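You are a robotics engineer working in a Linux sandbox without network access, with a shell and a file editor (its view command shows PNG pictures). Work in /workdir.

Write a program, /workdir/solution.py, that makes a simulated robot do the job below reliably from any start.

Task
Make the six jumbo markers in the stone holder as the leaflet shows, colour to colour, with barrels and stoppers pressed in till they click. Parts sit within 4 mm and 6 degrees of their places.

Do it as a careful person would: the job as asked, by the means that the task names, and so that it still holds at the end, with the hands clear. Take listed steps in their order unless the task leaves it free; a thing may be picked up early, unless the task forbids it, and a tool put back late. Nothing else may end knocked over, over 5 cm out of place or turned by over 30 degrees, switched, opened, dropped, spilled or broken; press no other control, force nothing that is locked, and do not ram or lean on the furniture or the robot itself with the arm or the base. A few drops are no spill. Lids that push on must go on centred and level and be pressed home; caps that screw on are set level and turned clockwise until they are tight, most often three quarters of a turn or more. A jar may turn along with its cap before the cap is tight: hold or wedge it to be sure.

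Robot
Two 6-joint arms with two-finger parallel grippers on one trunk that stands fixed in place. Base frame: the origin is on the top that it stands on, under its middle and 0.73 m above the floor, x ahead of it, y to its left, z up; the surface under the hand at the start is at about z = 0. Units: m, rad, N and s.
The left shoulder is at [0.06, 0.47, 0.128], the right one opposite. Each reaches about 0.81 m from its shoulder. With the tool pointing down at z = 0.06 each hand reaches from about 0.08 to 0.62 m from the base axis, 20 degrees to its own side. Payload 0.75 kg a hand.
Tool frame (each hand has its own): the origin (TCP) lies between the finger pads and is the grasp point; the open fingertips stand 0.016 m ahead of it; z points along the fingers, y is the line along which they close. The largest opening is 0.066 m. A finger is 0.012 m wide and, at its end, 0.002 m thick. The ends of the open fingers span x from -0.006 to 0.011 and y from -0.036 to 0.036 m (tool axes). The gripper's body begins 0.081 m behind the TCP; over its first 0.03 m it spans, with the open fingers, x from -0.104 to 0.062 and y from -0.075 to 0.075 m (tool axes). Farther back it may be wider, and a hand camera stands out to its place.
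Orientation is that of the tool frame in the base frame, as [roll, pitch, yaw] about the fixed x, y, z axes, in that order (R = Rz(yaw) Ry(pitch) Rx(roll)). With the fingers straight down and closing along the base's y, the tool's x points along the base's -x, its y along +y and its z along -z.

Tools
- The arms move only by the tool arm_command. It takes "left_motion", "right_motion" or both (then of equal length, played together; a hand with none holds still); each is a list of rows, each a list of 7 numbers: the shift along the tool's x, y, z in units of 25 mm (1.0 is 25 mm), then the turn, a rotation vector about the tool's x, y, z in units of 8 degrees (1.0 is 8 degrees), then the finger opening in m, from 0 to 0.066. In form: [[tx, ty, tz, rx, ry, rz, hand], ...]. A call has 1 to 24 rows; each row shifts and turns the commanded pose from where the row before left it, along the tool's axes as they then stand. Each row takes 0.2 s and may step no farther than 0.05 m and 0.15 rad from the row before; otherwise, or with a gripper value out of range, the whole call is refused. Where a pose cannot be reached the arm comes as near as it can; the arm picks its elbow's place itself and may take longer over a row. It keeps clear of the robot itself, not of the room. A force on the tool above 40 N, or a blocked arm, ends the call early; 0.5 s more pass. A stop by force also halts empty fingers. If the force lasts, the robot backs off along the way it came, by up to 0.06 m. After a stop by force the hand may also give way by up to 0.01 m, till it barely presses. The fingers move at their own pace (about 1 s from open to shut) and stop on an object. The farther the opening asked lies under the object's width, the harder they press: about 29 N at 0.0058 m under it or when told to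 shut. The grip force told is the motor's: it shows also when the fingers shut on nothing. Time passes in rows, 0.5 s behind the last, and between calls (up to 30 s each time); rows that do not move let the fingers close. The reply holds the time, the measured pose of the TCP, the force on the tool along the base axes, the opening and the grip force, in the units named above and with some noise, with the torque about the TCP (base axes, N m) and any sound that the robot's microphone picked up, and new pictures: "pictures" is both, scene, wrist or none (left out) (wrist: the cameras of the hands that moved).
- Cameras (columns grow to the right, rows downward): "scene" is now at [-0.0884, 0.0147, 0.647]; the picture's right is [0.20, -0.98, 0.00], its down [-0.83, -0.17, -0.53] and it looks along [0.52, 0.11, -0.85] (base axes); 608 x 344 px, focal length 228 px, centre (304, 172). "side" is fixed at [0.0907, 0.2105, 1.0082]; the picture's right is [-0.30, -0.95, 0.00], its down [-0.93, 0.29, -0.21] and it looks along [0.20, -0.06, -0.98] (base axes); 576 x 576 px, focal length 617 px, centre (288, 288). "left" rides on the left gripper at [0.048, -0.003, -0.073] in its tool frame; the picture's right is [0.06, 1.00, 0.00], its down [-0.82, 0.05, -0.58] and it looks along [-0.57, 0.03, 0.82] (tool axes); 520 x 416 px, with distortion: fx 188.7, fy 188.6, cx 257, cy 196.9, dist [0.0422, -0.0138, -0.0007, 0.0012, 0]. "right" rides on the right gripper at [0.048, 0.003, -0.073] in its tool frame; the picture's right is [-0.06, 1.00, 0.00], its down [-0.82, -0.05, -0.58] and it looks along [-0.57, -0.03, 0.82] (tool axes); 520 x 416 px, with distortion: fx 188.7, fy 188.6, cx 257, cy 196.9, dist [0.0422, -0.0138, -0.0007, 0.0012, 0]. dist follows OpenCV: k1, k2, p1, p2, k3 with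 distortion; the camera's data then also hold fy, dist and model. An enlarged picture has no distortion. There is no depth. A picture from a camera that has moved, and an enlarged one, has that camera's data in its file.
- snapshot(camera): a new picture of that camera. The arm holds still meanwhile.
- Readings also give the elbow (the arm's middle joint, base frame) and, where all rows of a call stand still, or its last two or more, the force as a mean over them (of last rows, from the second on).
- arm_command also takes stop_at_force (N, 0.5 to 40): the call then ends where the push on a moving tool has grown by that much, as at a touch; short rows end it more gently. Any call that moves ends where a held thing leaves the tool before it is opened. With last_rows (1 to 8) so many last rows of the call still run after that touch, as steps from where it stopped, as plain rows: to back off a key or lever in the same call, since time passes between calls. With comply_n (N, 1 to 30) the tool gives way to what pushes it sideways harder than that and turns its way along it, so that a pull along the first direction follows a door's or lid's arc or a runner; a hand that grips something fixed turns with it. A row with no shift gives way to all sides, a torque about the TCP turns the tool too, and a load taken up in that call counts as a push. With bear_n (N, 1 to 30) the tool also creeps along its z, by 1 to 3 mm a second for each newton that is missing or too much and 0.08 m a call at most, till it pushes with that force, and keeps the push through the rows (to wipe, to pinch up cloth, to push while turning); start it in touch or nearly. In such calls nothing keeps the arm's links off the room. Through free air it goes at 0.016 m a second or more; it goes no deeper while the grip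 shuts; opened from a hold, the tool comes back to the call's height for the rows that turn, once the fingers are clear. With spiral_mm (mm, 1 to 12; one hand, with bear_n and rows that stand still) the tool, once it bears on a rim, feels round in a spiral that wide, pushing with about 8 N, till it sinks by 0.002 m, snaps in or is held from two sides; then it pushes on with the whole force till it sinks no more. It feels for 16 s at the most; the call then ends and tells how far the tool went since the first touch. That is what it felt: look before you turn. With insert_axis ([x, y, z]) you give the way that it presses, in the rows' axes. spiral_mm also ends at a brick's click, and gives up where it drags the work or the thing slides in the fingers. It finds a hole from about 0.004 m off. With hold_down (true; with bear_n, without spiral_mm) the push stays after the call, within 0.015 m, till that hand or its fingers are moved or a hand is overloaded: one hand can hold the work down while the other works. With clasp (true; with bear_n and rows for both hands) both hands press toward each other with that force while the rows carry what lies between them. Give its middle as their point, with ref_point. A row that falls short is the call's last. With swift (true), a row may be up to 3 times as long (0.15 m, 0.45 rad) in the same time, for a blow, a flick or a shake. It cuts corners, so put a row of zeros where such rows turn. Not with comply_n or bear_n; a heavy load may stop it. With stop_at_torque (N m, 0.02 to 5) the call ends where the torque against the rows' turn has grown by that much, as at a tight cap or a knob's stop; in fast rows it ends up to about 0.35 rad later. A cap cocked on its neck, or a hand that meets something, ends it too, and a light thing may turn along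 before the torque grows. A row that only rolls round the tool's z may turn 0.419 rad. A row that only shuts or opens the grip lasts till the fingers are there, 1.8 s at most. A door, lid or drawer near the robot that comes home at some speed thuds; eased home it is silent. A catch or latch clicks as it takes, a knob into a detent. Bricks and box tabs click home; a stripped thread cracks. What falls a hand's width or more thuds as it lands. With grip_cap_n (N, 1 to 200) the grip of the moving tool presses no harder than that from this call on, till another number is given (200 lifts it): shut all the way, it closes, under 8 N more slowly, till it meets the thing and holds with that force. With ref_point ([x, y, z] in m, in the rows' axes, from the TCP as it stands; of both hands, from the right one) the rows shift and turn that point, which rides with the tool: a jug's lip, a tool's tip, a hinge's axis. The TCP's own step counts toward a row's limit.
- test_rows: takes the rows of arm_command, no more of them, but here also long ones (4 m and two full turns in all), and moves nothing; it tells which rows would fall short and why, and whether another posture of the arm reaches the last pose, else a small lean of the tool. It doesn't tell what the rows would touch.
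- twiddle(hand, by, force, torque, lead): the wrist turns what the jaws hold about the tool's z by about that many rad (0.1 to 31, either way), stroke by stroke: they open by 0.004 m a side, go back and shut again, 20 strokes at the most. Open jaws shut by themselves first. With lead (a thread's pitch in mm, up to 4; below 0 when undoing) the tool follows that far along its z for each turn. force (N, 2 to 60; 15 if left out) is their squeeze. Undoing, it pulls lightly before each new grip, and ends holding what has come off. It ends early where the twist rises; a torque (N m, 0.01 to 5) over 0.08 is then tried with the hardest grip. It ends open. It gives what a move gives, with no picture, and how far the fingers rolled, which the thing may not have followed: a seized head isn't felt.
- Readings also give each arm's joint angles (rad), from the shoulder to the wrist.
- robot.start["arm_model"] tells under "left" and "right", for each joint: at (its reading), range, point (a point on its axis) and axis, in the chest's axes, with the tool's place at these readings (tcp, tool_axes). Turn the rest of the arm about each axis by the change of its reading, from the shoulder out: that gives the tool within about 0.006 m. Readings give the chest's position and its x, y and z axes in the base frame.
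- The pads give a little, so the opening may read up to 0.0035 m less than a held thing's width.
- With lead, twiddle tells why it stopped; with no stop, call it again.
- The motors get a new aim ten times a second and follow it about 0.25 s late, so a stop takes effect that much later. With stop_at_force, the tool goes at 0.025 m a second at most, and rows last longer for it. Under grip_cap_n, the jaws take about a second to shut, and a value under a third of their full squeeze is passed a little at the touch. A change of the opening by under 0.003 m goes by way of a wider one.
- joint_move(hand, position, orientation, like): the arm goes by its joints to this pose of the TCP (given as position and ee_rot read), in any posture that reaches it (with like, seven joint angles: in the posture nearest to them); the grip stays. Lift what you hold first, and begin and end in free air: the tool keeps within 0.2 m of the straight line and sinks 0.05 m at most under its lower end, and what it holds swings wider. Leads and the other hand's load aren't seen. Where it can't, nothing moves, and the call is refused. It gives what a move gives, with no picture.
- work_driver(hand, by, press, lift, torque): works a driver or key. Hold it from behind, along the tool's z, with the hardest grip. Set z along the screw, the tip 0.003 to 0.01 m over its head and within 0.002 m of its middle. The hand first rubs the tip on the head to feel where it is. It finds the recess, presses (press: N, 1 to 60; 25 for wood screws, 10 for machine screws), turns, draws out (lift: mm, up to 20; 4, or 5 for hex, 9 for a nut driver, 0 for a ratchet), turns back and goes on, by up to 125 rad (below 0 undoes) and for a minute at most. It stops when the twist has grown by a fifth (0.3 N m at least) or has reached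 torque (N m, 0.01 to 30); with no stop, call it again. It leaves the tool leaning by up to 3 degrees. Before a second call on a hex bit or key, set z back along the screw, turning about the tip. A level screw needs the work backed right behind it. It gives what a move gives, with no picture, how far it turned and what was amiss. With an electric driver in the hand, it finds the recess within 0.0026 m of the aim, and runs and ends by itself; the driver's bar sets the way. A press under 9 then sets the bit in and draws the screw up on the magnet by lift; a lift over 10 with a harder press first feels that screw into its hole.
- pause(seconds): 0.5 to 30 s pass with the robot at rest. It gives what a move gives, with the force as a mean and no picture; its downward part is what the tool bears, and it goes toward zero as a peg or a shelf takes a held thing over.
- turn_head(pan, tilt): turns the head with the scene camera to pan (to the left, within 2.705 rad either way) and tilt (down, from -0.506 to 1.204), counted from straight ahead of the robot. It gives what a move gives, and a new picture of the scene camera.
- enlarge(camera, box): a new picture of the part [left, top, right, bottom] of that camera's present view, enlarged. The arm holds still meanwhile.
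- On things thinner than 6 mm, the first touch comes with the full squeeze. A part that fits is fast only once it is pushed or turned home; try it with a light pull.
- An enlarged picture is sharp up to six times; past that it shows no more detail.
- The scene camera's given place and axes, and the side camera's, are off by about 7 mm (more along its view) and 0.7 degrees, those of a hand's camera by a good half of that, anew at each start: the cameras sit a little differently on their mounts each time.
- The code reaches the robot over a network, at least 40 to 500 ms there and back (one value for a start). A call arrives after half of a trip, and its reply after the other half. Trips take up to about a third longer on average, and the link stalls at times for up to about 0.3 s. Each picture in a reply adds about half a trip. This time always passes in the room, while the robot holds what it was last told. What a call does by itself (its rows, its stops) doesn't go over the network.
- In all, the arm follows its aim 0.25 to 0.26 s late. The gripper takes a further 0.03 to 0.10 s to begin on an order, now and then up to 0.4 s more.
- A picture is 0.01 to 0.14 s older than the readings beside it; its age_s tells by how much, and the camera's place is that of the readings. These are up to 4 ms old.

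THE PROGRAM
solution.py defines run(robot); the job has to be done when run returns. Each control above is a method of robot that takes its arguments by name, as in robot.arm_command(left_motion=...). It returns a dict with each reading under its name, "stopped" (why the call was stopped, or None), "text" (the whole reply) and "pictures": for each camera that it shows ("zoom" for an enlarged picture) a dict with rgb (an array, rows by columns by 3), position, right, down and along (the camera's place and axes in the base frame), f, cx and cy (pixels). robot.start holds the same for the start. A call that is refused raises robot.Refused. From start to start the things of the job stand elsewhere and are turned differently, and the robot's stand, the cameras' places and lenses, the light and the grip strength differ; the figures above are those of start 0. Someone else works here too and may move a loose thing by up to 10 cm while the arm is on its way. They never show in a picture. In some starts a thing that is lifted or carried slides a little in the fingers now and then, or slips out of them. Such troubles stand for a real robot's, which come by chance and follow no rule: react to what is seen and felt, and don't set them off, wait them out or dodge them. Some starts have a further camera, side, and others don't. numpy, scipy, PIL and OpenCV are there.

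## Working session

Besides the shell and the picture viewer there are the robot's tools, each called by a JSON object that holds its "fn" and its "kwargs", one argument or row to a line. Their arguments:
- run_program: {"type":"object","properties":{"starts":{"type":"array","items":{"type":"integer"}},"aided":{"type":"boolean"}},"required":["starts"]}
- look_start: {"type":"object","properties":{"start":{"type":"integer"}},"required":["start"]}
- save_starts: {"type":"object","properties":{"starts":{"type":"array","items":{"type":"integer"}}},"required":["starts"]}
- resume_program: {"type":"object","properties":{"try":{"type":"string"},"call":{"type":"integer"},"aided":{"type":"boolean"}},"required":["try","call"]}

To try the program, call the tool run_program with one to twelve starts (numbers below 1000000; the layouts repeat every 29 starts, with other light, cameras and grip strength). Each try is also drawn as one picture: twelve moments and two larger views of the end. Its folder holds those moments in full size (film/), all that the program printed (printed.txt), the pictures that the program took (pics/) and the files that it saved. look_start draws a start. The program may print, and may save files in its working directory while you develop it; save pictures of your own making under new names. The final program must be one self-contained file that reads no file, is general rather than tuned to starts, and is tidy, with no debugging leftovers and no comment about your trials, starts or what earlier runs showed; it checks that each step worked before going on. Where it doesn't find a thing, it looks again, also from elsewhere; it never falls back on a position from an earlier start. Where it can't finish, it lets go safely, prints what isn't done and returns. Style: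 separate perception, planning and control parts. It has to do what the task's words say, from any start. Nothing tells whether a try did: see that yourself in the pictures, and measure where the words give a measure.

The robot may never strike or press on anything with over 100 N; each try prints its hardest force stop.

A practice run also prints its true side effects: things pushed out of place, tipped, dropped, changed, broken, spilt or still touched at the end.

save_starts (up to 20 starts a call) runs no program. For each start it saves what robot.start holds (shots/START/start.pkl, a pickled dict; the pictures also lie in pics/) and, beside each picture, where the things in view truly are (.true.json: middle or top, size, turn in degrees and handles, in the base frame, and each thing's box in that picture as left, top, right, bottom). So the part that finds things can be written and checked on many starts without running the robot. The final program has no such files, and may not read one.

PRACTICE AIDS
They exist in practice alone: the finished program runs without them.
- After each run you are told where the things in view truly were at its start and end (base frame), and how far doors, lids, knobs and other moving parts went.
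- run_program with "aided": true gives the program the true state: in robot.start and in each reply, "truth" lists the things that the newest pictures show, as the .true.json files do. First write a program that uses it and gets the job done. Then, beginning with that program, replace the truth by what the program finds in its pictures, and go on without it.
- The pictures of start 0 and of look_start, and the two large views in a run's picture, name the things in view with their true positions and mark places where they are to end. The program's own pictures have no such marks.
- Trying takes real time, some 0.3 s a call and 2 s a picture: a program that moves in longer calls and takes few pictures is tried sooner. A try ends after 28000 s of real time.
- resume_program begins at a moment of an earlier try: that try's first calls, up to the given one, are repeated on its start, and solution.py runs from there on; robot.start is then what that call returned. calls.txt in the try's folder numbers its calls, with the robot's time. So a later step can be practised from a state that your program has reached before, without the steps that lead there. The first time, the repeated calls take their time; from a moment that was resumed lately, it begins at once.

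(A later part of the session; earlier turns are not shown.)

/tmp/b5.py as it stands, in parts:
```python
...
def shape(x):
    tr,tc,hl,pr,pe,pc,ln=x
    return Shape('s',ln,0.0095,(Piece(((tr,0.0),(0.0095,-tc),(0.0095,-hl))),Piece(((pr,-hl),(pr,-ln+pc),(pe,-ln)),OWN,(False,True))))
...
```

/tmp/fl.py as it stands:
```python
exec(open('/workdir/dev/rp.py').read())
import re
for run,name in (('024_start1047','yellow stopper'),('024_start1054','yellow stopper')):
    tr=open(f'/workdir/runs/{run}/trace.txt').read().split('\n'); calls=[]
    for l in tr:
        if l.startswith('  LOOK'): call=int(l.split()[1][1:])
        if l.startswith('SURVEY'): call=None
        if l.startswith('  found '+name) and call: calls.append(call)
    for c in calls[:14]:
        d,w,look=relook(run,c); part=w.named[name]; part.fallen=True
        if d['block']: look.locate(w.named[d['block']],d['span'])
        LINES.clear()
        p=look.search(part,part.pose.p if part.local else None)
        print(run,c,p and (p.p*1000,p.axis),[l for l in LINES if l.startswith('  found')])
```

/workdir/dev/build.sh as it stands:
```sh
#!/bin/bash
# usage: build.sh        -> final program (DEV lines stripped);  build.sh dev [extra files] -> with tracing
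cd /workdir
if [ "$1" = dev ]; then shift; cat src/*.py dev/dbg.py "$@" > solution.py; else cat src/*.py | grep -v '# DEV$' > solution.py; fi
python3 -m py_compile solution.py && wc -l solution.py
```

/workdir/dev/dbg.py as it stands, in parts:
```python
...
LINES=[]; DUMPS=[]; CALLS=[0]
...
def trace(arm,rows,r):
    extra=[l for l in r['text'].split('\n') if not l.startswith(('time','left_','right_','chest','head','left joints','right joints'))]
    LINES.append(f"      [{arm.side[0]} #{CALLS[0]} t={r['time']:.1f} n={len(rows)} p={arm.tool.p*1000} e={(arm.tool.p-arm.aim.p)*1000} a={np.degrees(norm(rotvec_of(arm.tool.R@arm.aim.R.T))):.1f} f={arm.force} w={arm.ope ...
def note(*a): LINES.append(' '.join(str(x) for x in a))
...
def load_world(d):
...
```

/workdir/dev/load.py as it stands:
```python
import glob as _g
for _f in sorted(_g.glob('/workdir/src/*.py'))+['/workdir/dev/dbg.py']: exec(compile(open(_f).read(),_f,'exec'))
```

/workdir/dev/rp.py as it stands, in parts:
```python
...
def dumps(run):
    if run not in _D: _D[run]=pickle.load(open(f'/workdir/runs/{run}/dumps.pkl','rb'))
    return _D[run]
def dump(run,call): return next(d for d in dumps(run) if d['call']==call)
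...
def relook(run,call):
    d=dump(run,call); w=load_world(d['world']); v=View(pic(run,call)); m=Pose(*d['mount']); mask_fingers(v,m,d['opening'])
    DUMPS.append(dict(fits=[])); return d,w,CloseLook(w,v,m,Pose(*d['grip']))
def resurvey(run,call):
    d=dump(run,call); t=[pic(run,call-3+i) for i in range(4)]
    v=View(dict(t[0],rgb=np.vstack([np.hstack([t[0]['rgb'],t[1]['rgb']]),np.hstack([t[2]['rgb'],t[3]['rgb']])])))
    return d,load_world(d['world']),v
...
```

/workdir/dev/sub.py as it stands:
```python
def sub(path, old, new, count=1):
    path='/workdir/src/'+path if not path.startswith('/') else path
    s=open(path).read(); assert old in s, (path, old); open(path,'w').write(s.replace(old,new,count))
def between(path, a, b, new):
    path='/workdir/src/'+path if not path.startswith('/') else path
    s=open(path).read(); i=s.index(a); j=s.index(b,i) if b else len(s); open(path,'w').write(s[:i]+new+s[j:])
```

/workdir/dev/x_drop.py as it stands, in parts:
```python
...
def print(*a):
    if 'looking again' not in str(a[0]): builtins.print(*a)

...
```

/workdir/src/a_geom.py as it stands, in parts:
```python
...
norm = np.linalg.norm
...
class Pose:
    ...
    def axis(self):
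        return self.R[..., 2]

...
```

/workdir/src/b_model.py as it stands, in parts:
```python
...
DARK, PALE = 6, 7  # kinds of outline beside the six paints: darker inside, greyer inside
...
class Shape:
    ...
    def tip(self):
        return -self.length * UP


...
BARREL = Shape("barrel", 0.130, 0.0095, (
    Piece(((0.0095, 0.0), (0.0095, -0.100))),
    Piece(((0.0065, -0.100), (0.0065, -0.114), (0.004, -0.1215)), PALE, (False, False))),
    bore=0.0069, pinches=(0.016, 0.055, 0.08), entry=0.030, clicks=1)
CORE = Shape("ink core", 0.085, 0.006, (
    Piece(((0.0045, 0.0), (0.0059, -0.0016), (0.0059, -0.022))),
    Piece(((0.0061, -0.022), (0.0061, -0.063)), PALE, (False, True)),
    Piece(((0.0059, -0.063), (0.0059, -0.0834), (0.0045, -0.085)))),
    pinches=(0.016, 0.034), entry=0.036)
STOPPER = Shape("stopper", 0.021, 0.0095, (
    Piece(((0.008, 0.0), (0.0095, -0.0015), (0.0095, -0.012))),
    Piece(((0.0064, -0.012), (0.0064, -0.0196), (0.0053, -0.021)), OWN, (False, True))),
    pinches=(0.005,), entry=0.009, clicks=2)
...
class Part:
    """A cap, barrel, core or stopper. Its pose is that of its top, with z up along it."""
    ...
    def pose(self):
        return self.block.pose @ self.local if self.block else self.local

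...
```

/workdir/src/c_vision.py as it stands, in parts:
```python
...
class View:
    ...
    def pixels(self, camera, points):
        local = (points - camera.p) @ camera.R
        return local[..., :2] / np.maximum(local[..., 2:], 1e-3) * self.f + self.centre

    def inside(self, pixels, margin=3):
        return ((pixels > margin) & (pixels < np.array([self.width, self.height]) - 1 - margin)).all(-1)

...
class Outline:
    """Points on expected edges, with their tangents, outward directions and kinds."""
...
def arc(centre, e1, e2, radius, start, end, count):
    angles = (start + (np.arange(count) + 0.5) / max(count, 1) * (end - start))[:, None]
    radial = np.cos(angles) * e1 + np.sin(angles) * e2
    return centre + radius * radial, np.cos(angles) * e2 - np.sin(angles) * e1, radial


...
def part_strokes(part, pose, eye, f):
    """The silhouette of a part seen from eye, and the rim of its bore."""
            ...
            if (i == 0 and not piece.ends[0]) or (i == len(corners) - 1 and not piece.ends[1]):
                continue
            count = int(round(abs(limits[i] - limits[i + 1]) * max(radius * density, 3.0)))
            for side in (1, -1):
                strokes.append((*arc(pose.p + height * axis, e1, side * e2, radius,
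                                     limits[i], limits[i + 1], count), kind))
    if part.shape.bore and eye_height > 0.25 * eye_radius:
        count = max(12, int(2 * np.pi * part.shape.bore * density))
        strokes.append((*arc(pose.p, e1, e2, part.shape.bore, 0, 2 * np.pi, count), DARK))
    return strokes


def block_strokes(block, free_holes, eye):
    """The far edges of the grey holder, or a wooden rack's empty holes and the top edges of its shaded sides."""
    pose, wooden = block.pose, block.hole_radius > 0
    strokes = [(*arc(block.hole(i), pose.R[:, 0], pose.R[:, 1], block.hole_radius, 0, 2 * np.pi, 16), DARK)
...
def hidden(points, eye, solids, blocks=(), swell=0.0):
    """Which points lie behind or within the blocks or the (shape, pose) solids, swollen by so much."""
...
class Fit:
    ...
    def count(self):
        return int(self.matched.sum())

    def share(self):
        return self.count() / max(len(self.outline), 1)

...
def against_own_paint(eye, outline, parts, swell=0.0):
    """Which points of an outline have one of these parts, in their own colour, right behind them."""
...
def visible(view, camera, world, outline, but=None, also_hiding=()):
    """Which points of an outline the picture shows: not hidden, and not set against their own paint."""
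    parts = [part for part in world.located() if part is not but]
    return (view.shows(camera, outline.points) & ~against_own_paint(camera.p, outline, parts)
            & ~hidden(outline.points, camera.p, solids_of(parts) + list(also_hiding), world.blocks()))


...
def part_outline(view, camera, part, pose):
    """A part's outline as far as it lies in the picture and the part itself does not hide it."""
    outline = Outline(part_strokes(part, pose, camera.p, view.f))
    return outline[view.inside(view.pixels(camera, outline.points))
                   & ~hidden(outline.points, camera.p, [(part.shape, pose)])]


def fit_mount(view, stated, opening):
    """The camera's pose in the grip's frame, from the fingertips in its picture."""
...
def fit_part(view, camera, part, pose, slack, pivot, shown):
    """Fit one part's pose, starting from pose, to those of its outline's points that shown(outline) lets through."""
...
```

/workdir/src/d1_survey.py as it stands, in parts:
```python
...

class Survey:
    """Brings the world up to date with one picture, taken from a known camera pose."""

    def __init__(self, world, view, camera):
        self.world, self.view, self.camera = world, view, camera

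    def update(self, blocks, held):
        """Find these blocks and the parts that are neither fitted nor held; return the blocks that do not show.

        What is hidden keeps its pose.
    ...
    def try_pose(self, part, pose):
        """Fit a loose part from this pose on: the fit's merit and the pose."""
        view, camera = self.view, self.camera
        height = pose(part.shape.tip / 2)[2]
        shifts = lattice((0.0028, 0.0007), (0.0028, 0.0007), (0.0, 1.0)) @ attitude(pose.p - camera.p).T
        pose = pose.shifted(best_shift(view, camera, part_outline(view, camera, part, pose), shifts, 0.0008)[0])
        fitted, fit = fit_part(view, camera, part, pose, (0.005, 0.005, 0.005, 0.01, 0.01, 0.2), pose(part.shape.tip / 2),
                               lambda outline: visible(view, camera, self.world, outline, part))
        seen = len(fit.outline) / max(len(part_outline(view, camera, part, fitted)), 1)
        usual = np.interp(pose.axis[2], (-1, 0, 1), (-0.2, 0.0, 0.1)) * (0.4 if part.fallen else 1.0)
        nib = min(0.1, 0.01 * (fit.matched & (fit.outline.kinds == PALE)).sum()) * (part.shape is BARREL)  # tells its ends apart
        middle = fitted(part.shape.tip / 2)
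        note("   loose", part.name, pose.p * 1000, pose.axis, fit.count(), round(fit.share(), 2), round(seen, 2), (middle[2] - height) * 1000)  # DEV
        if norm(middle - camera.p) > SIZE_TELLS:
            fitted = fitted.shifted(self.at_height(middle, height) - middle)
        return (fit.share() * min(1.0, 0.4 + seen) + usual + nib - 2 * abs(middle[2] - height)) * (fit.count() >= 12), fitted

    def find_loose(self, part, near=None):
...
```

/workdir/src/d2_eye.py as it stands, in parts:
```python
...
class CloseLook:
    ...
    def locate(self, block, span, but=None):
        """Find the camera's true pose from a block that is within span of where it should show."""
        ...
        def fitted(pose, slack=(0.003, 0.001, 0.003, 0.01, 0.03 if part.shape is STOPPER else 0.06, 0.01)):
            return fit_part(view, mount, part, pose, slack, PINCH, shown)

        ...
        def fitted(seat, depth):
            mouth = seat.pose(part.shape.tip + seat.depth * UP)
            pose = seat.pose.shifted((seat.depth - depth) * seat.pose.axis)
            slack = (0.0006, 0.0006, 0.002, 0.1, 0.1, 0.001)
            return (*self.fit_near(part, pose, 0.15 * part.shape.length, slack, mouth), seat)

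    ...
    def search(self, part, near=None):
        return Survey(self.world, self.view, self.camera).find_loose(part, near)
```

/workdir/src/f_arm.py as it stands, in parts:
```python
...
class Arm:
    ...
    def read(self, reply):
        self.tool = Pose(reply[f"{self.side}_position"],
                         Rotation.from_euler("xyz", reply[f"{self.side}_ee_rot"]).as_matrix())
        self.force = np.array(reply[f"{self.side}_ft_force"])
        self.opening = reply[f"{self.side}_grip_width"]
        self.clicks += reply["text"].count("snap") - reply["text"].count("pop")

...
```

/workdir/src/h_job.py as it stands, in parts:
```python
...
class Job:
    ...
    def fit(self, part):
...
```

View /tmp/see.png

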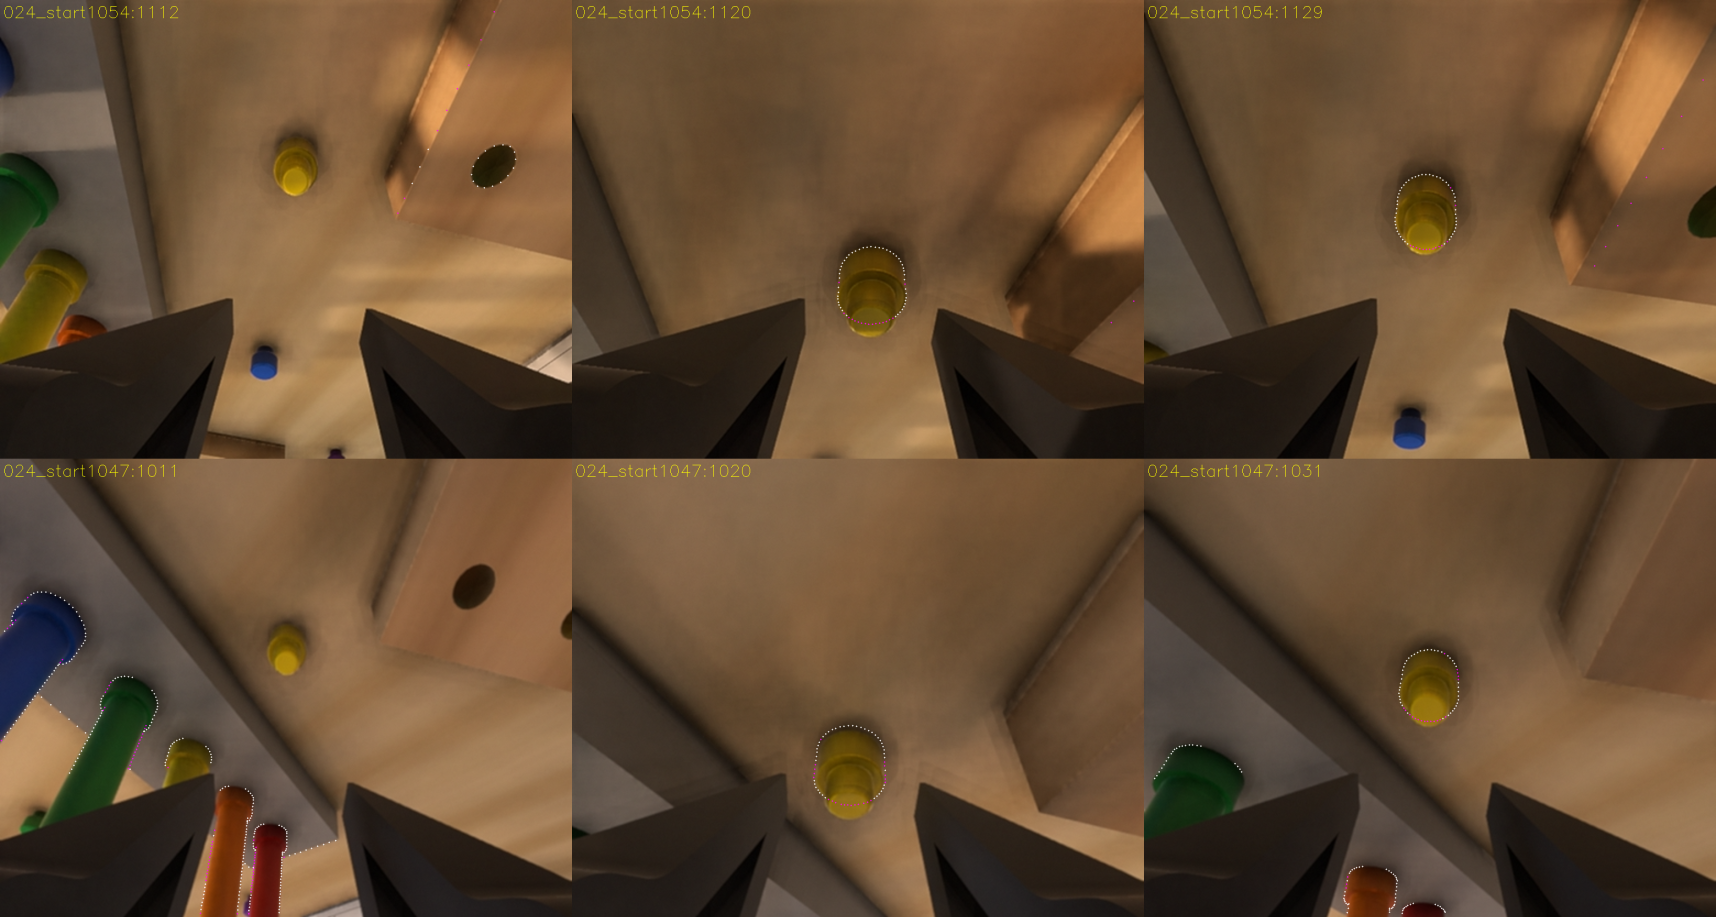

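```bash
cd /workdir && export OMP_NUM_THREADS=1 OPENBLAS_NUM_THREADS=1 && cp -r src /tmp/src_before && python3 - <<'E'
exec(open('dev/sub.py').read())
sub('d1_survey.py',"""        fitted, fit = fit_part(view, camera, part, pose, (0.005, 0.005, 0.005, 0.01, 0.01, 0.2), pose(part.shape.tip / 2),
                               lambda outline: visible(view, camera, self.world, outline, part))
""","""        fitted, fit = fit_part(view, camera, part, pose, (0.005, 0.005, 0.005, 0.01, 0.01, 0.2), pose(part.shape.tip / 2),
                               lambda outline: visible(view, camera, self.world, outline, part))
""")
sub('c_vision.py',"""    outline = Outline(part_strokes(part, pose, camera.p, view.f))
    return outline[view.inside(view.pixels(camera, outline.points))
                   & ~hidden(outline.points, camera.p, [(part.shape, pose)])]
""","""    outline = Outline(part_strokes(part, pose, camera.p, view.f))
    lost = hidden(outline.points, camera.p, [(part.shape, pose)])
    if part.shape is STOPPER and (camera.p - pose.p) @ pose.axis < part.shape.tip[2]:
        lost |= against_own_paint(camera.p, outline, [Part(STOPPER, part.colour, local=pose)])
    return outline[view.inside(view.pixels(camera, outline.points)) & ~lost]
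""")
E
python3 /tmp/fl.py
```

```text
024_start1047 954 (array([379.46,   1.77,  21.  ]), array([-0., -0.,  1.])) ['  found yellow stopper 1.03 [1.03, 0.83, 0.74, 0.7, 0.6, 0.49]']
024_start1047 983 (array([260.03, 209.45,   5.08]), array([-0.  ,  0.01, -1.  ])) ['  found yellow stopper 0.67 [0.67, 0.58, 0.55, 0.46, 0.38, 0.26]']
024_start1047 994 (array([263.35, 210.46,   8.78]), array([-0.  ,  0.01, -1.  ])) ['  found yellow stopper 0.71 [0.71, 0.58, 0.57, 0.55, 0.54, 0.53]']
024_start1047 1008 (array([258.1 , 208.47,  21.  ]), array([ 0., -0.,  1.])) ['  found yellow stopper 0.64 [0.64, 0.42, 0.31, 0.27, 0.25, 0.06]']
024_start1047 1011 (array([257.59, 208.86,  21.  ]), array([-0.,  0.,  1.])) ['  found yellow stopper 0.89 [0.89, 0.73, 0.66, 0.66, 0.61, 0.51]']
024_start1047 1020 (array([259.75, 206.93,   1.71]), array([-0., -0., -1.])) ['  found yellow stopper 0.75 [0.75, 0.61, 0.57, 0.54, 0.5, 0.25]']
024_start1047 1024 (array([258.07, 207.41,  21.  ]), array([0., 0., 1.])) ['  found yellow stopper 0.92 [0.92, 0.73, 0.72, 0.68, 0.64, 0.42]']
024_start1047 1028 (array([257.82, 208.61,  20.17]), array([-0.  ,  0.01,  1.  ])) ['  found yellow stopper 0.83 [0.83, 0.76, 0.73, 0.67, 0.6, 0.47]']
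024_start1047 1031 (array([259.76, 206.59,   1.63]), array([-0.01, -0.01, -1.  ])) ['  found yellow stopper 0.87 [0.87, 0.58, 0.57, 0.56, 0.55, 0.38]']
024_start1047 1037 None ['  found yellow stopper 0.4 [0.4, 0.15, 0.12, -0.07, -0.16, -0.17]']
024_start1047 1040 (array([257.61, 208.78,  21.  ]), array([-0.,  0.,  1.])) ['  found yellow stopper 0.83 [0.83, 0.73, 0.7, 0.68, 0.55, 0.44]']
024_start1047 1043 (array([256.4 , 210.79,   8.94]), array([-0.01,  0.  , -1.  ])) ['  found yellow stopper 0.63 [0.63, 0.61, 0.58, 0.5, 0.44, 0.36]']
024_start1047 1056 None ['  found yellow stopper 0.24 [0.24, -0.08, -0.09, -0.19, -0.3, -0.3]']
024_start1047 1059 (array([258.89, 211.85,   8.03]), array([-0.01,  0.01, -1.  ])) ['  found yellow stopper 0.68 [0.68, 0.66, 0.65, 0.57, 0.56, 0.0]']
024_start1054 1085 (array([261.25, 102.33,  21.07]), array([-0.  , -0.01,  1.  ])) ['  found yellow stopper 1.01 [1.01, 0.56, 0.55, 0.52, 0.47, 0.0]']
024_start1054 1112 (array([242.65, 174.1 ,  19.4 ]), array([-0.,  0.,  1.])) ['  found yellow stopper 0.88 [0.88, 0.78, 0.68, 0.59, 0.52, 0.46, 0.27, 0.25]']
024_start1054 1120 (array([239.74, 165.94,   1.46]), array([-0.  ,  0.01, -1.  ])) ['  found yellow stopper 0.77 [0.77, 0.66, 0.65, 0.58, 0.53, 0.33]']
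024_start1054 1123 (array([242.2 , 173.11,  19.67]), array([-0.,  0.,  1.])) ['  found yellow stopper 0.91 [0.91, 0.81, 0.6, 0.55, 0.52, 0.43, 0.26, 0.24]']
024_start1054 1126 (array([243.07, 174.1 ,  19.64]), array([-0.,  0.,  1.])) ['  found yellow stopper 0.91 [0.91, 0.75, 0.61, 0.51, 0.46, 0.39, 0.27, 0.24]']
024_start1054 1129 (array([238.57, 164.78,   1.95]), array([ 0.,  0., -1.])) ['  found yellow stopper 0.82 [0.82, 0.53, 0.51, 0.46, 0.45, 0.44]']
024_start1054 1132 (array([243.27, 167.89,  19.77]), array([-0.,  0.,  1.])) ['  found yellow stopper 0.9 [0.9, 0.74, 0.71, 0.66, 0.57, 0.5]']
024_start1054 1140 (array([240.61, 166.2 ,  17.9 ]), array([ 0.  , -0.01,  1.  ])) ['  found yellow stopper 0.79 [0.79, 0.66, 0.41, 0.4, 0.37, 0.35]']
024_start1054 1153 (array([239.71, 167.91,  21.  ]), array([-0., -0.,  1.])) ['  found yellow stopper 0.86 [0.86, 0.81, 0.73, 0.61, 0.58, 0.5]']
024_start1054 1161 (array([242.84, 167.52,  18.25]), array([-0., -0.,  1.])) ['  found yellow stopper 0.83 [0.83, 0.64, 0.4, 0.38, 0.36, 0.27]']
024_start1054 1171 (array([242.3 , 174.24,  19.47]), array([-0.,  0.,  1.])) ['  found yellow stopper 0.93 [0.93, 0.78, 0.66, 0.64, 0.56, 0.49, 0.23, 0.23]']
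024_start1054 1179 (array([239.59, 166.11,   1.99]), array([ 0.  ,  0.01, -1.  ])) ['  found yellow stopper 0.78 [0.78, 0.67, 0.67, 0.56, 0.52, 0.35]']
024_start1054 1182 (array([241.72, 172.75,  19.19]), array([0., 0., 1.])) ['  found yellow stopper 0.79 [0.79, 0.73, 0.54, 0.53, 0.52, 0.5, 0.0, 0.0]']
024_start1054 1185 (array([242.58, 173.89,  19.8 ]), array([-0.,  0.,  1.])) ['  found yellow stopper 0.93 [0.93, 0.8, 0.69, 0.55, 0.46, 0.41, 0.25, 0.25]']
```

```bash
cd /workdir && export OMP_NUM_THREADS=1 OPENBLAS_NUM_THREADS=1 && python3 - <<'E'
exec(open('dev/sub.py').read())
sub('c_vision.py',"""        strokes.append((*arc(pose.p, e1, e2, part.shape.bore, 0, 2 * np.pi, count), DARK))
    return strokes
""","""        strokes.append((*arc(pose.p, e1, e2, part.shape.bore, 0, 2 * np.pi, count), DARK))
    if part.shape is STOPPER and axis[2] < -0.9 and eye_height < -eye_radius:
        # On its head, the end of its plug is lighter than what lies round it.
        points, tangents, radial = arc(pose(part.shape.tip), e1, e2, pieces[-1].corners[-1][0], 0, 2 * np.pi, 16)
        strokes.append((points, tangents, -radial, DARK))
    return strokes
""")
sub('c_vision.py',"""        lost |= against_own_paint(camera.p, outline, [Part(STOPPER, part.colour, local=pose)])
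""","""        lost |= against_own_paint(camera.p, outline, [Part(STOPPER, part.colour, local=pose)])
""")
sub('d1_survey.py',"""        note("   loose", part.name,""","""        note("   ring", part.name, round(fitted.axis[2]), (fit.matched & (fit.outline.kinds == DARK)).sum(), (fit.outline.kinds == DARK).sum(), round(fit.share(), 2), round(norm(middle - camera.p), 2))  # DEV
        note("   loose", part.name,""")
E
sed -i "s/\[l for l in LINES if l.startswith('  found')\]/[l.split('stopper')[1] for l in LINES if l.startswith('  found') or (l.startswith('   ring') and ' -1 ' in l)]/" /tmp/fl.py; python3 /tmp/fl.py | cut -c1-220
```

```text
024_start1047 954 (array([379.46,   1.77,  21.  ]), array([-0., -0.,  1.])) [' -1 4 16 0.62 0.25', ' 1.03 [1.03, 0.83, 0.7, 0.6, 0.54, 0.49]']
024_start1047 983 (array([260.41, 210.75,   7.47]), array([-0.01, -0.  , -1.  ])) [' -1 11 16 0.78 0.14', ' 0.69 [0.69, 0.58, 0.55, 0.46, 0.38, 0.26]']
024_start1047 994 (array([264.04, 210.91,  10.2 ]), array([-0.  ,  0.01, -1.  ])) [' -1 11 16 0.72 0.16', ' 0.62 [0.62, 0.58, 0.57, 0.55, 0.54, 0.53]']
024_start1047 1008 (array([258.1 , 208.47,  21.  ]), array([ 0., -0.,  1.])) [' -1 15 16 0.78 0.25', ' 0.64 [0.64, 0.42, 0.31, 0.29, 0.27, 0.06]']
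024_start1047 1011 (array([257.59, 208.86,  21.  ]), array([-0.,  0.,  1.])) [' -1 10 16 0.78 0.22', ' 0.89 [0.89, 0.69, 0.66, 0.66, 0.61, 0.51]']
024_start1047 1020 (array([259.94, 206.77,   1.49]), array([ 0., -0., -1.])) [' -1 10 16 0.79 0.11', ' 0.71 [0.71, 0.61, 0.57, 0.54, 0.5, 0.25]']
024_start1047 1024 (array([258.07, 207.41,  21.  ]), array([0., 0., 1.])) [' -1 12 16 0.79 0.21', ' 0.92 [0.92, 0.73, 0.7, 0.68, 0.64, 0.42]']
024_start1047 1028 (array([257.82, 208.61,  20.17]), array([-0.  ,  0.01,  1.  ])) [' -1 10 16 0.77 0.19', ' 0.83 [0.83, 0.73, 0.69, 0.67, 0.6, 0.47]']
024_start1047 1031 (array([259.94, 206.39,   1.32]), array([-0.  , -0.01, -1.  ])) [' -1 11 16 0.88 0.13', ' 0.79 [0.79, 0.58, 0.57, 0.56, 0.55, 0.38]']
024_start1047 1037 None [' -1 13 16 0.78 0.25', ' 0.4 [0.4, 0.15, 0.12, 0.08, -0.16, -0.17]']
024_start1047 1040 (array([257.61, 208.78,  21.  ]), array([-0.,  0.,  1.])) [' -1 13 16 0.83 0.2', ' 0.83 [0.83, 0.73, 0.73, 0.68, 0.55, 0.44]']
024_start1047 1043 (array([256.21, 210.95,   9.38]), array([-0.01, -0.  , -1.  ])) [' -1 14 16 0.73 0.12', ' 0.63 [0.63, 0.61, 0.58, 0.5, 0.44, 0.36]']
024_start1047 1056 None [' -1 14 16 0.85 0.25', ' 0.24 [0.24, -0.05, -0.08, -0.09, -0.19, -0.3]']
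024_start1047 1059 (array([258.9 , 211.72,   8.07]), array([-0.01, -0.  , -1.  ])) [' -1 10 16 0.77 0.14', ' 0.67 [0.67, 0.66, 0.65, 0.57, 0.56, 0.0]']
024_start1054 1085 (array([261.25, 102.33,  21.07]), array([-0.  , -0.01,  1.  ])) [' -1 2 16 0.27 0.2', ' 1.01 [1.01, 0.56, 0.55, 0.52, 0.47, 0.19]']
024_start1054 1112 (array([242.65, 174.1 ,  19.4 ]), array([-0.,  0.,  1.])) [' -1 12 16 0.83 0.19', ' -1 0 0 0.0 0.21', ' -1 0 16 0.22 0.16', ' 0.88 [0.88, 0.75, 0.68, 0.59, 0.52, 0.46, 0.27, 0.25]']
024_start1054 1120 (array([239.54, 166.58,   2.3 ]), array([ 0.01,  0.01, -1.  ])) [' -1 8 16 0.81 0.11', ' 0.72 [0.72, 0.66, 0.65, 0.58, 0.53, 0.33]']
024_start1054 1123 (array([242.2 , 173.11,  19.67]), array([-0.,  0.,  1.])) [' -1 7 16 0.75 0.18', ' -1 0 0 0.0 0.2', ' -1 0 16 0.25 0.15', ' 0.91 [0.91, 0.67, 0.6, 0.55, 0.52, 0.43, 0.26, 0.19]']
024_start1054 1126 (array([243.07, 174.1 ,  19.64]), array([-0.,  0.,  1.])) [' -1 11 16 0.79 0.19', ' -1 0 0 0.0 0.2', ' -1 0 16 0.24 0.16', ' 0.91 [0.91, 0.71, 0.61, 0.51, 0.46, 0.39, 0.27, 0.22]']
024_start1054 1129 (array([238.44, 165.31,   2.89]), array([ 0.01,  0.01, -1.  ])) [' -1 12 16 0.9 0.13', ' 0.81 [0.81, 0.53, 0.51, 0.46, 0.45, 0.44]']
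024_start1054 1132 (array([243.27, 167.89,  19.77]), array([-0.,  0.,  1.])) [' -1 7 16 0.75 0.17', ' 0.9 [0.9, 0.71, 0.67, 0.66, 0.57, 0.5]']
024_start1054 1140 (array([240.61, 166.2 ,  17.9 ]), array([ 0.  , -0.01,  1.  ])) [' -1 4 16 0.8 0.1', ' 0.79 [0.79, 0.71, 0.41, 0.4, 0.37, 0.35]']
024_start1054 1153 (array([239.71, 167.91,  21.  ]), array([-0., -0.,  1.])) [' -1 10 16 0.77 0.26', ' 0.86 [0.86, 0.73, 0.69, 0.61, 0.58, 0.5]']
024_start1054 1161 (array([242.84, 167.52,  18.25]), array([-0., -0.,  1.])) [' -1 5 16 0.71 0.09', ' 0.83 [0.83, 0.61, 0.4, 0.38, 0.36, 0.27]']
024_start1054 1171 (array([242.3 , 174.24,  19.47]), array([-0.,  0.,  1.])) [' -1 11 16 0.85 0.19', ' -1 0 0 0.0 0.21', ' -1 0 16 0.24 0.16', ' 0.93 [0.93, 0.77, 0.66, 0.64, 0.56, 0.49, 0.23, 0.23]']
024_start1054 1179 (array([239.56, 166.34,   2.27]), array([ 0.01,  0.01, -1.  ])) [' -1 7 16 0.78 0.11', ' 0.7 [0.7, 0.67, 0.67, 0.56, 0.52, 0.35]']
024_start1054 1182 (array([241.72, 172.75,  19.19]), array([0., 0., 1.])) [' -1 8 16 0.75 0.18', ' -1 0 0 0.0 0.2', ' -1 1 16 0.13 0.16', ' 0.79 [0.79, 0.67, 0.54, 0.53, 0.52, 0.5, 0.0, 0.0]']
024_start1054 1185 (array([242.58, 173.89,  19.8 ]), array([-0.,  0.,  1.])) [' -1 14 16 0.9 0.19', ' -1 0 0 0.0 0.2', ' -1 0 16 0.21 0.16', ' 0.93 [0.93, 0.82, 0.69, 0.55, 0.46, 0.41, 0.25, 0.25]']
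```

```bash
cd /workdir && export OMP_NUM_THREADS=1 OPENBLAS_NUM_THREADS=1 && cat > dev/ring.py <<'E'
# for each stopper search in these runs: all hypotheses (up, ring count, ring size, share, distance) -> pickle
exec(open('/workdir/dev/rp.py').read())
import re
out=[]
T=[]
_tp=Survey.try_pose
def tp(self,part,pose):
    n=len(LINES); m,p=_tp(self,part,pose)
    r=[l for l in LINES[n:] if l.startswith('   ring')][0].split()
    T.append((part.name,m,round(pose.axis[2]),int(r[-4]),int(r[-3]),float(r[-2]),float(r[-1]),p.p)); return m,p
Survey.try_pose=tp
for run in sys.argv[2:]:
    D=dumps(run); tr=open(f'/workdir/runs/{run}/trace.txt').read().split('\n'); sought={}
    for l in tr:
        if l.startswith('  LOOK'): call=int(l.split()[1][1:])
        if l.startswith('SURVEY'): call=None
        m=re.match(r'  found (\w+ stopper) [\d.-]+ \[',l)
        if m and call: sought[call]=m.group(1)
    for d,nx in zip(D,D[1:]):
        after=load_world(nx['world']); T.clear(); LINES.clear()
        if d['kind']=='survey':
            _,w,v=resurvey(run,d['call']); Survey(w,v,v.stated).update([w.holder,*w.racks.values()],[w.named[h] for h in d['held']])
        elif d['call'] in sought:
            _,w,look=relook(run,d['call']); part=w.named[sought[d['call']]]
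            if d['block']: look.locate(w.named[d['block']],d['span'])
            if part.local: look.search(part,part.pose.p)
        for name in {t[0] for t in T if 'stopper' in t[0]}:
            q=after.named[name]
            out.append((run,d['call'],d['kind'],name,q.pose.axis[2] if q.local else None,[t[1:] for t in T if t[0]==name]))
pickle.dump(out,open(sys.argv[1],'wb'))
E
R=($(ls runs | grep -E '^(019|022)_')); (time python3 dev/ring.py /tmp/r1.pkl ${R[@]:0:12}) 2>&1 | tail -3 & (python3 dev/ring.py /tmp/r2.pkl ${R[@]:12}) 2>&1 | tail -3; wait
```

```text
real	8m31.498s
user	8m17.488s
sys	0m1.123s
```

```bash
cd /workdir && python3 - <<'E'
import pickle,numpy as np,collections
O=pickle.load(open('/tmp/r1.pkl','rb'))+pickle.load(open('/tmp/r2.pkl','rb'))
print(len(O))
for kind in('survey','look'):
    H=collections.Counter(); 
    for run,call,k,name,up,T in O:
        if k!=kind: continue
        best=max(t[0] for t in T if t[1]!=-1) if any(t[1]!=-1 for t in T) else 0
        for t in T:
            if t[1]==-1:
                H[t[2]]+=1
                if t[0]+0.05*max(0,t[2]-5)>best-0.08 and t[0]+0.05*max(0,t[2]-5)>0.5: print(run,call,k,name,up and round(up,1),'best',round(best,2),'down',round(t[0],2),t[2:6])
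    print(kind,sorted(H.items()))
E
```

```text
630
survey [(0, 889), (1, 28), (2, 32), (3, 31), (4, 36), (5, 45), (6, 114), (7, 14), (8, 3), (9, 1)]
look [(0, 105), (1, 20), (2, 18), (3, 21), (4, 32), (5, 14), (6, 4), (7, 1), (9, 1)]
```

```bash
cd /workdir && export OMP_NUM_THREADS=1 OPENBLAS_NUM_THREADS=1 && python3 - <<'E'
exec(open('dev/sub.py').read())
import re
s=open('src/d1_survey.py').read()
s=re.sub(r'        note\("   ring".*\n','',s)
s=re.sub(r'        nib = min\(0\.1.*\n','',s)
s=s.replace("""        return (fit.share() * min(1.0, 0.4 + seen) + usual + nib - 2 * abs(middle[2] - height)) * (fit.count() >= 12), fitted
""","""        merit = fit.share() * min(1.0, 0.4 + seen) + usual + end_marks(part.shape, fit) - 2 * abs(middle[2] - height)
        return merit * (fit.count() >= 12), fitted
""")
s=s.replace('''class Survey:
''','''def end_marks(shape, fit):
    """The merit of what tells a part's ends apart: a barrel's nib, or the light end of a stopper's plug."""
    pale, dark = ((fit.matched & (fit.outline.kinds == kind)).sum() for kind in (PALE, DARK))
    return {BARREL: min(0.01 * pale, 0.1), CORE: 0.0, STOPPER: np.clip(0.06 * (dark - 5), 0.0, 0.4)}[shape]


class Survey:
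''')
open('src/d1_survey.py','w').write(s)
E
sed -n 192,212p src/d1_survey.py; python3 /tmp/fl.py | cut -c1-170; python3 - <<'E'
import pickle,numpy as np,collections
O=pickle.load(open('/tmp/r1.pkl','rb'))+pickle.load(open('/tmp/r2.pkl','rb'))
m=[]
for run,call,k,name,up,T in O:
    best=max([t[0] for t in T if t[1]!=-1],default=0)
    d=[t[0]+np.clip(0.06*(t[2]-5),0,0.4) for t in T if t[1]==-1]
    if d and max(d)>0.5: m.append((round(best-max(d),2),round(best,2),run,call,k,name))
print(sorted(m)[:8])
E
```

```text
    def try_pose(self, part, pose):
        """Fit a loose part from this pose on: the fit's merit and the pose."""
        view, camera = self.view, self.camera
        height = pose(part.shape.tip / 2)[2]
        shifts = lattice((0.0028, 0.0007), (0.0028, 0.0007), (0.0, 1.0)) @ attitude(pose.p - camera.p).T
        pose = pose.shifted(best_shift(view, camera, part_outline(view, camera, part, pose), shifts, 0.0008)[0])
        fitted, fit = fit_part(view, camera, part, pose, (0.005, 0.005, 0.005, 0.01, 0.01, 0.2), pose(part.shape.tip / 2),
                               lambda outline: visible(view, camera, self.world, outline, part))
        seen = len(fit.outline) / max(len(part_outline(view, camera, part, fitted)), 1)
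        usual = np.interp(pose.axis[2], (-1, 0, 1), (-0.2, 0.0, 0.1)) * (0.4 if part.fallen else 1.0)
        middle = fitted(part.shape.tip / 2)
        note("   loose", part.name, pose.p * 1000, pose.axis, fit.count(), round(fit.share(), 2), round(seen, 2), (middle[2] - height) * 1000)  # DEV
        if norm(middle - camera.p) > SIZE_TELLS:
            fitted = fitted.shifted(self.at_height(middle, height) - middle)
        merit = fit.share() * min(1.0, 0.4 + seen) + usual + end_marks(part.shape, fit) - 2 * abs(middle[2] - height)
        return merit * (fit.count() >= 12), fitted

    def find_loose(self, part, near=None):
        """The pose of a part that stands or lies about, or None. Unless it is sought near a spot, its doubted places count less."""
        area = ~self.world.behind_leaflet(TABLE)
        if near is not None:
024_start1047 954 (array([379.46,   1.77,  21.  ]), array([-0., -0.,  1.])) [' 1.03 [1.03, 0.83, 0.7, 0.6, 0.54, 0.49]']
024_start1047 983 (array([260.41, 210.75,   7.47]), array([-0.01, -0.  , -1.  ])) [' 1.05 [1.05, 0.58, 0.55, 0.46, 0.38, 0.26]']
024_start1047 994 (array([264.04, 210.91,  10.2 ]), array([-0.  ,  0.01, -1.  ])) [' 0.98 [0.98, 0.58, 0.57, 0.55, 0.54, 0.53]']
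024_start1047 1008 (array([259.85, 206.47,   0.  ]), array([-0.01,  0.01, -1.  ])) [' 0.69 [0.69, 0.64, 0.42, 0.31, 0.27, 0.06]']
024_start1047 1011 (array([260.64, 206.21,   0.  ]), array([ 0.01,  0.  , -1.  ])) [' 0.99 [0.99, 0.89, 0.66, 0.66, 0.61, 0.51]']
024_start1047 1020 (array([259.94, 206.77,   1.49]), array([ 0., -0., -1.])) [' 1.01 [1.01, 0.61, 0.57, 0.54, 0.5, 0.25]']
024_start1047 1024 (array([260.28, 205.85,   0.  ]), array([ 0.  , -0.01, -1.  ])) [' 1.1 [1.1, 0.92, 0.73, 0.68, 0.64, 0.42]']
024_start1047 1028 (array([260.54, 205.51,  -0.24]), array([ 0.01, -0.01, -1.  ])) [' 0.99 [0.99, 0.83, 0.73, 0.67, 0.6, 0.47]']
024_start1047 1031 (array([259.94, 206.39,   1.32]), array([-0.  , -0.01, -1.  ])) [' 1.15 [1.15, 0.58, 0.57, 0.56, 0.55, 0.38]']
024_start1047 1037 None [' 0.48 [0.48, 0.4, 0.15, 0.12, -0.16, -0.17]']
024_start1047 1040 (array([255.15, 211.37,  12.9 ]), array([-0.02,  0.01, -1.  ])) [' 1.13 [1.13, 0.83, 0.73, 0.68, 0.55, 0.44]']
024_start1047 1043 (array([256.21, 210.95,   9.38]), array([-0.01, -0.  , -1.  ])) [' 1.03 [1.03, 0.61, 0.58, 0.5, 0.44, 0.36]']
024_start1047 1056 None [' 0.35 [0.35, 0.24, -0.08, -0.09, -0.19, -0.3]']
024_start1047 1059 (array([258.9 , 211.72,   8.07]), array([-0.01, -0.  , -1.  ])) [' 0.97 [0.97, 0.66, 0.65, 0.57, 0.56, 0.0]']
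024_start1054 1085 (array([261.25, 102.33,  21.07]), array([-0.  , -0.01,  1.  ])) [' 1.01 [1.01, 0.56, 0.55, 0.52, 0.47, 0.19]']
024_start1054 1112 (array([243.71, 171.82,   0.7 ]), array([ 0.,  0., -1.])) [' 1.15 [1.15, 0.88, 0.68, 0.59, 0.52, 0.46, 0.27, 0.25]']
024_start1054 1120 (array([239.54, 166.58,   2.3 ]), array([ 0.01,  0.01, -1.  ])) [' 0.9 [0.9, 0.66, 0.65, 0.58, 0.53, 0.33]']
024_start1054 1123 (array([242.2 , 173.11,  19.67]), array([-0.,  0.,  1.])) [' 0.91 [0.91, 0.79, 0.6, 0.55, 0.52, 0.43, 0.26, 0.19]']
024_start1054 1126 (array([243.96, 171.91,   1.47]), array([ 0.01,  0.01, -1.  ])) [' 1.07 [1.07, 0.91, 0.61, 0.51, 0.46, 0.39, 0.27, 0.22]']
024_start1054 1129 (array([238.44, 165.31,   2.89]), array([ 0.01,  0.01, -1.  ])) [' 1.21 [1.21, 0.53, 0.51, 0.46, 0.45, 0.44]']
024_start1054 1132 (array([243.27, 167.89,  19.77]), array([-0.,  0.,  1.])) [' 0.9 [0.9, 0.79, 0.71, 0.66, 0.57, 0.5]']
024_start1054 1140 (array([240.61, 166.2 ,  17.9 ]), array([ 0.  , -0.01,  1.  ])) [' 0.79 [0.79, 0.71, 0.41, 0.4, 0.37, 0.35]']
024_start1054 1153 (array([238.94, 171.85,   0.  ]), array([ 0.01, -0.  , -1.  ])) [' 0.99 [0.99, 0.86, 0.73, 0.61, 0.58, 0.5]']
024_start1054 1161 (array([242.84, 167.52,  18.25]), array([-0., -0.,  1.])) [' 0.83 [0.83, 0.61, 0.4, 0.38, 0.36, 0.27]']
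024_start1054 1171 (array([243.47, 171.83,   0.73]), array([ 0.01,  0.01, -1.  ])) [' 1.13 [1.13, 0.93, 0.66, 0.64, 0.56, 0.49, 0.23, 0.23]']
024_start1054 1179 (array([239.56, 166.34,   2.27]), array([ 0.01,  0.01, -1.  ])) [' 0.82 [0.82, 0.67, 0.67, 0.56, 0.52, 0.35]']
024_start1054 1182 (array([243.17, 170.52,   0.09]), array([ 0.01,  0.01, -1.  ])) [' 0.85 [0.85, 0.79, 0.54, 0.53, 0.52, 0.5, 0.0, 0.0]']
024_start1054 1185 (array([243.78, 171.  ,  -0.23]), array([ 0.01,  0.01, -1.  ])) [' 1.22 [1.22, 0.93, 0.69, 0.55, 0.46, 0.41, 0.25, 0.25]']
[(np.float64(0.11), np.float64(0.94), '019_start1039', 1001, 'look', 'orange stopper'), (np.float64(0.3), np.float64(0.85), '019_start1039', 11, 'survey', 'orange stopper'), (np.float64(0.33), np.float64(0.91), '022_start1052', 680, 'survey', 'yellow stopper'), (np.float64(0.34), np.float64(0.96), '019_start1041', 11, 'survey', 'blue stopper'), (np.float64(0.37), np.float64(0.93), '019_start1041', 304, 'survey', 'blue stopper'), (np.float64(0.38), np.float64(0.9), '019_start1036', 301, 'survey', 'green stopper'), (np.float64(0.39), np.float64(0.92), '019_start1039', 303, 'survey', 'orange stopper'), (np.float64(0.39), np.float64(0.94), '019_start1057', 585, 'survey', 'orange stopper')]
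```

```bash
cd /workdir && dev/build.sh dev && grep -c "x_drop\|DROP" solution.py; rm -rf old/src_025; cp -r src old/src_025
```

```text
2168 solution.py
0
```

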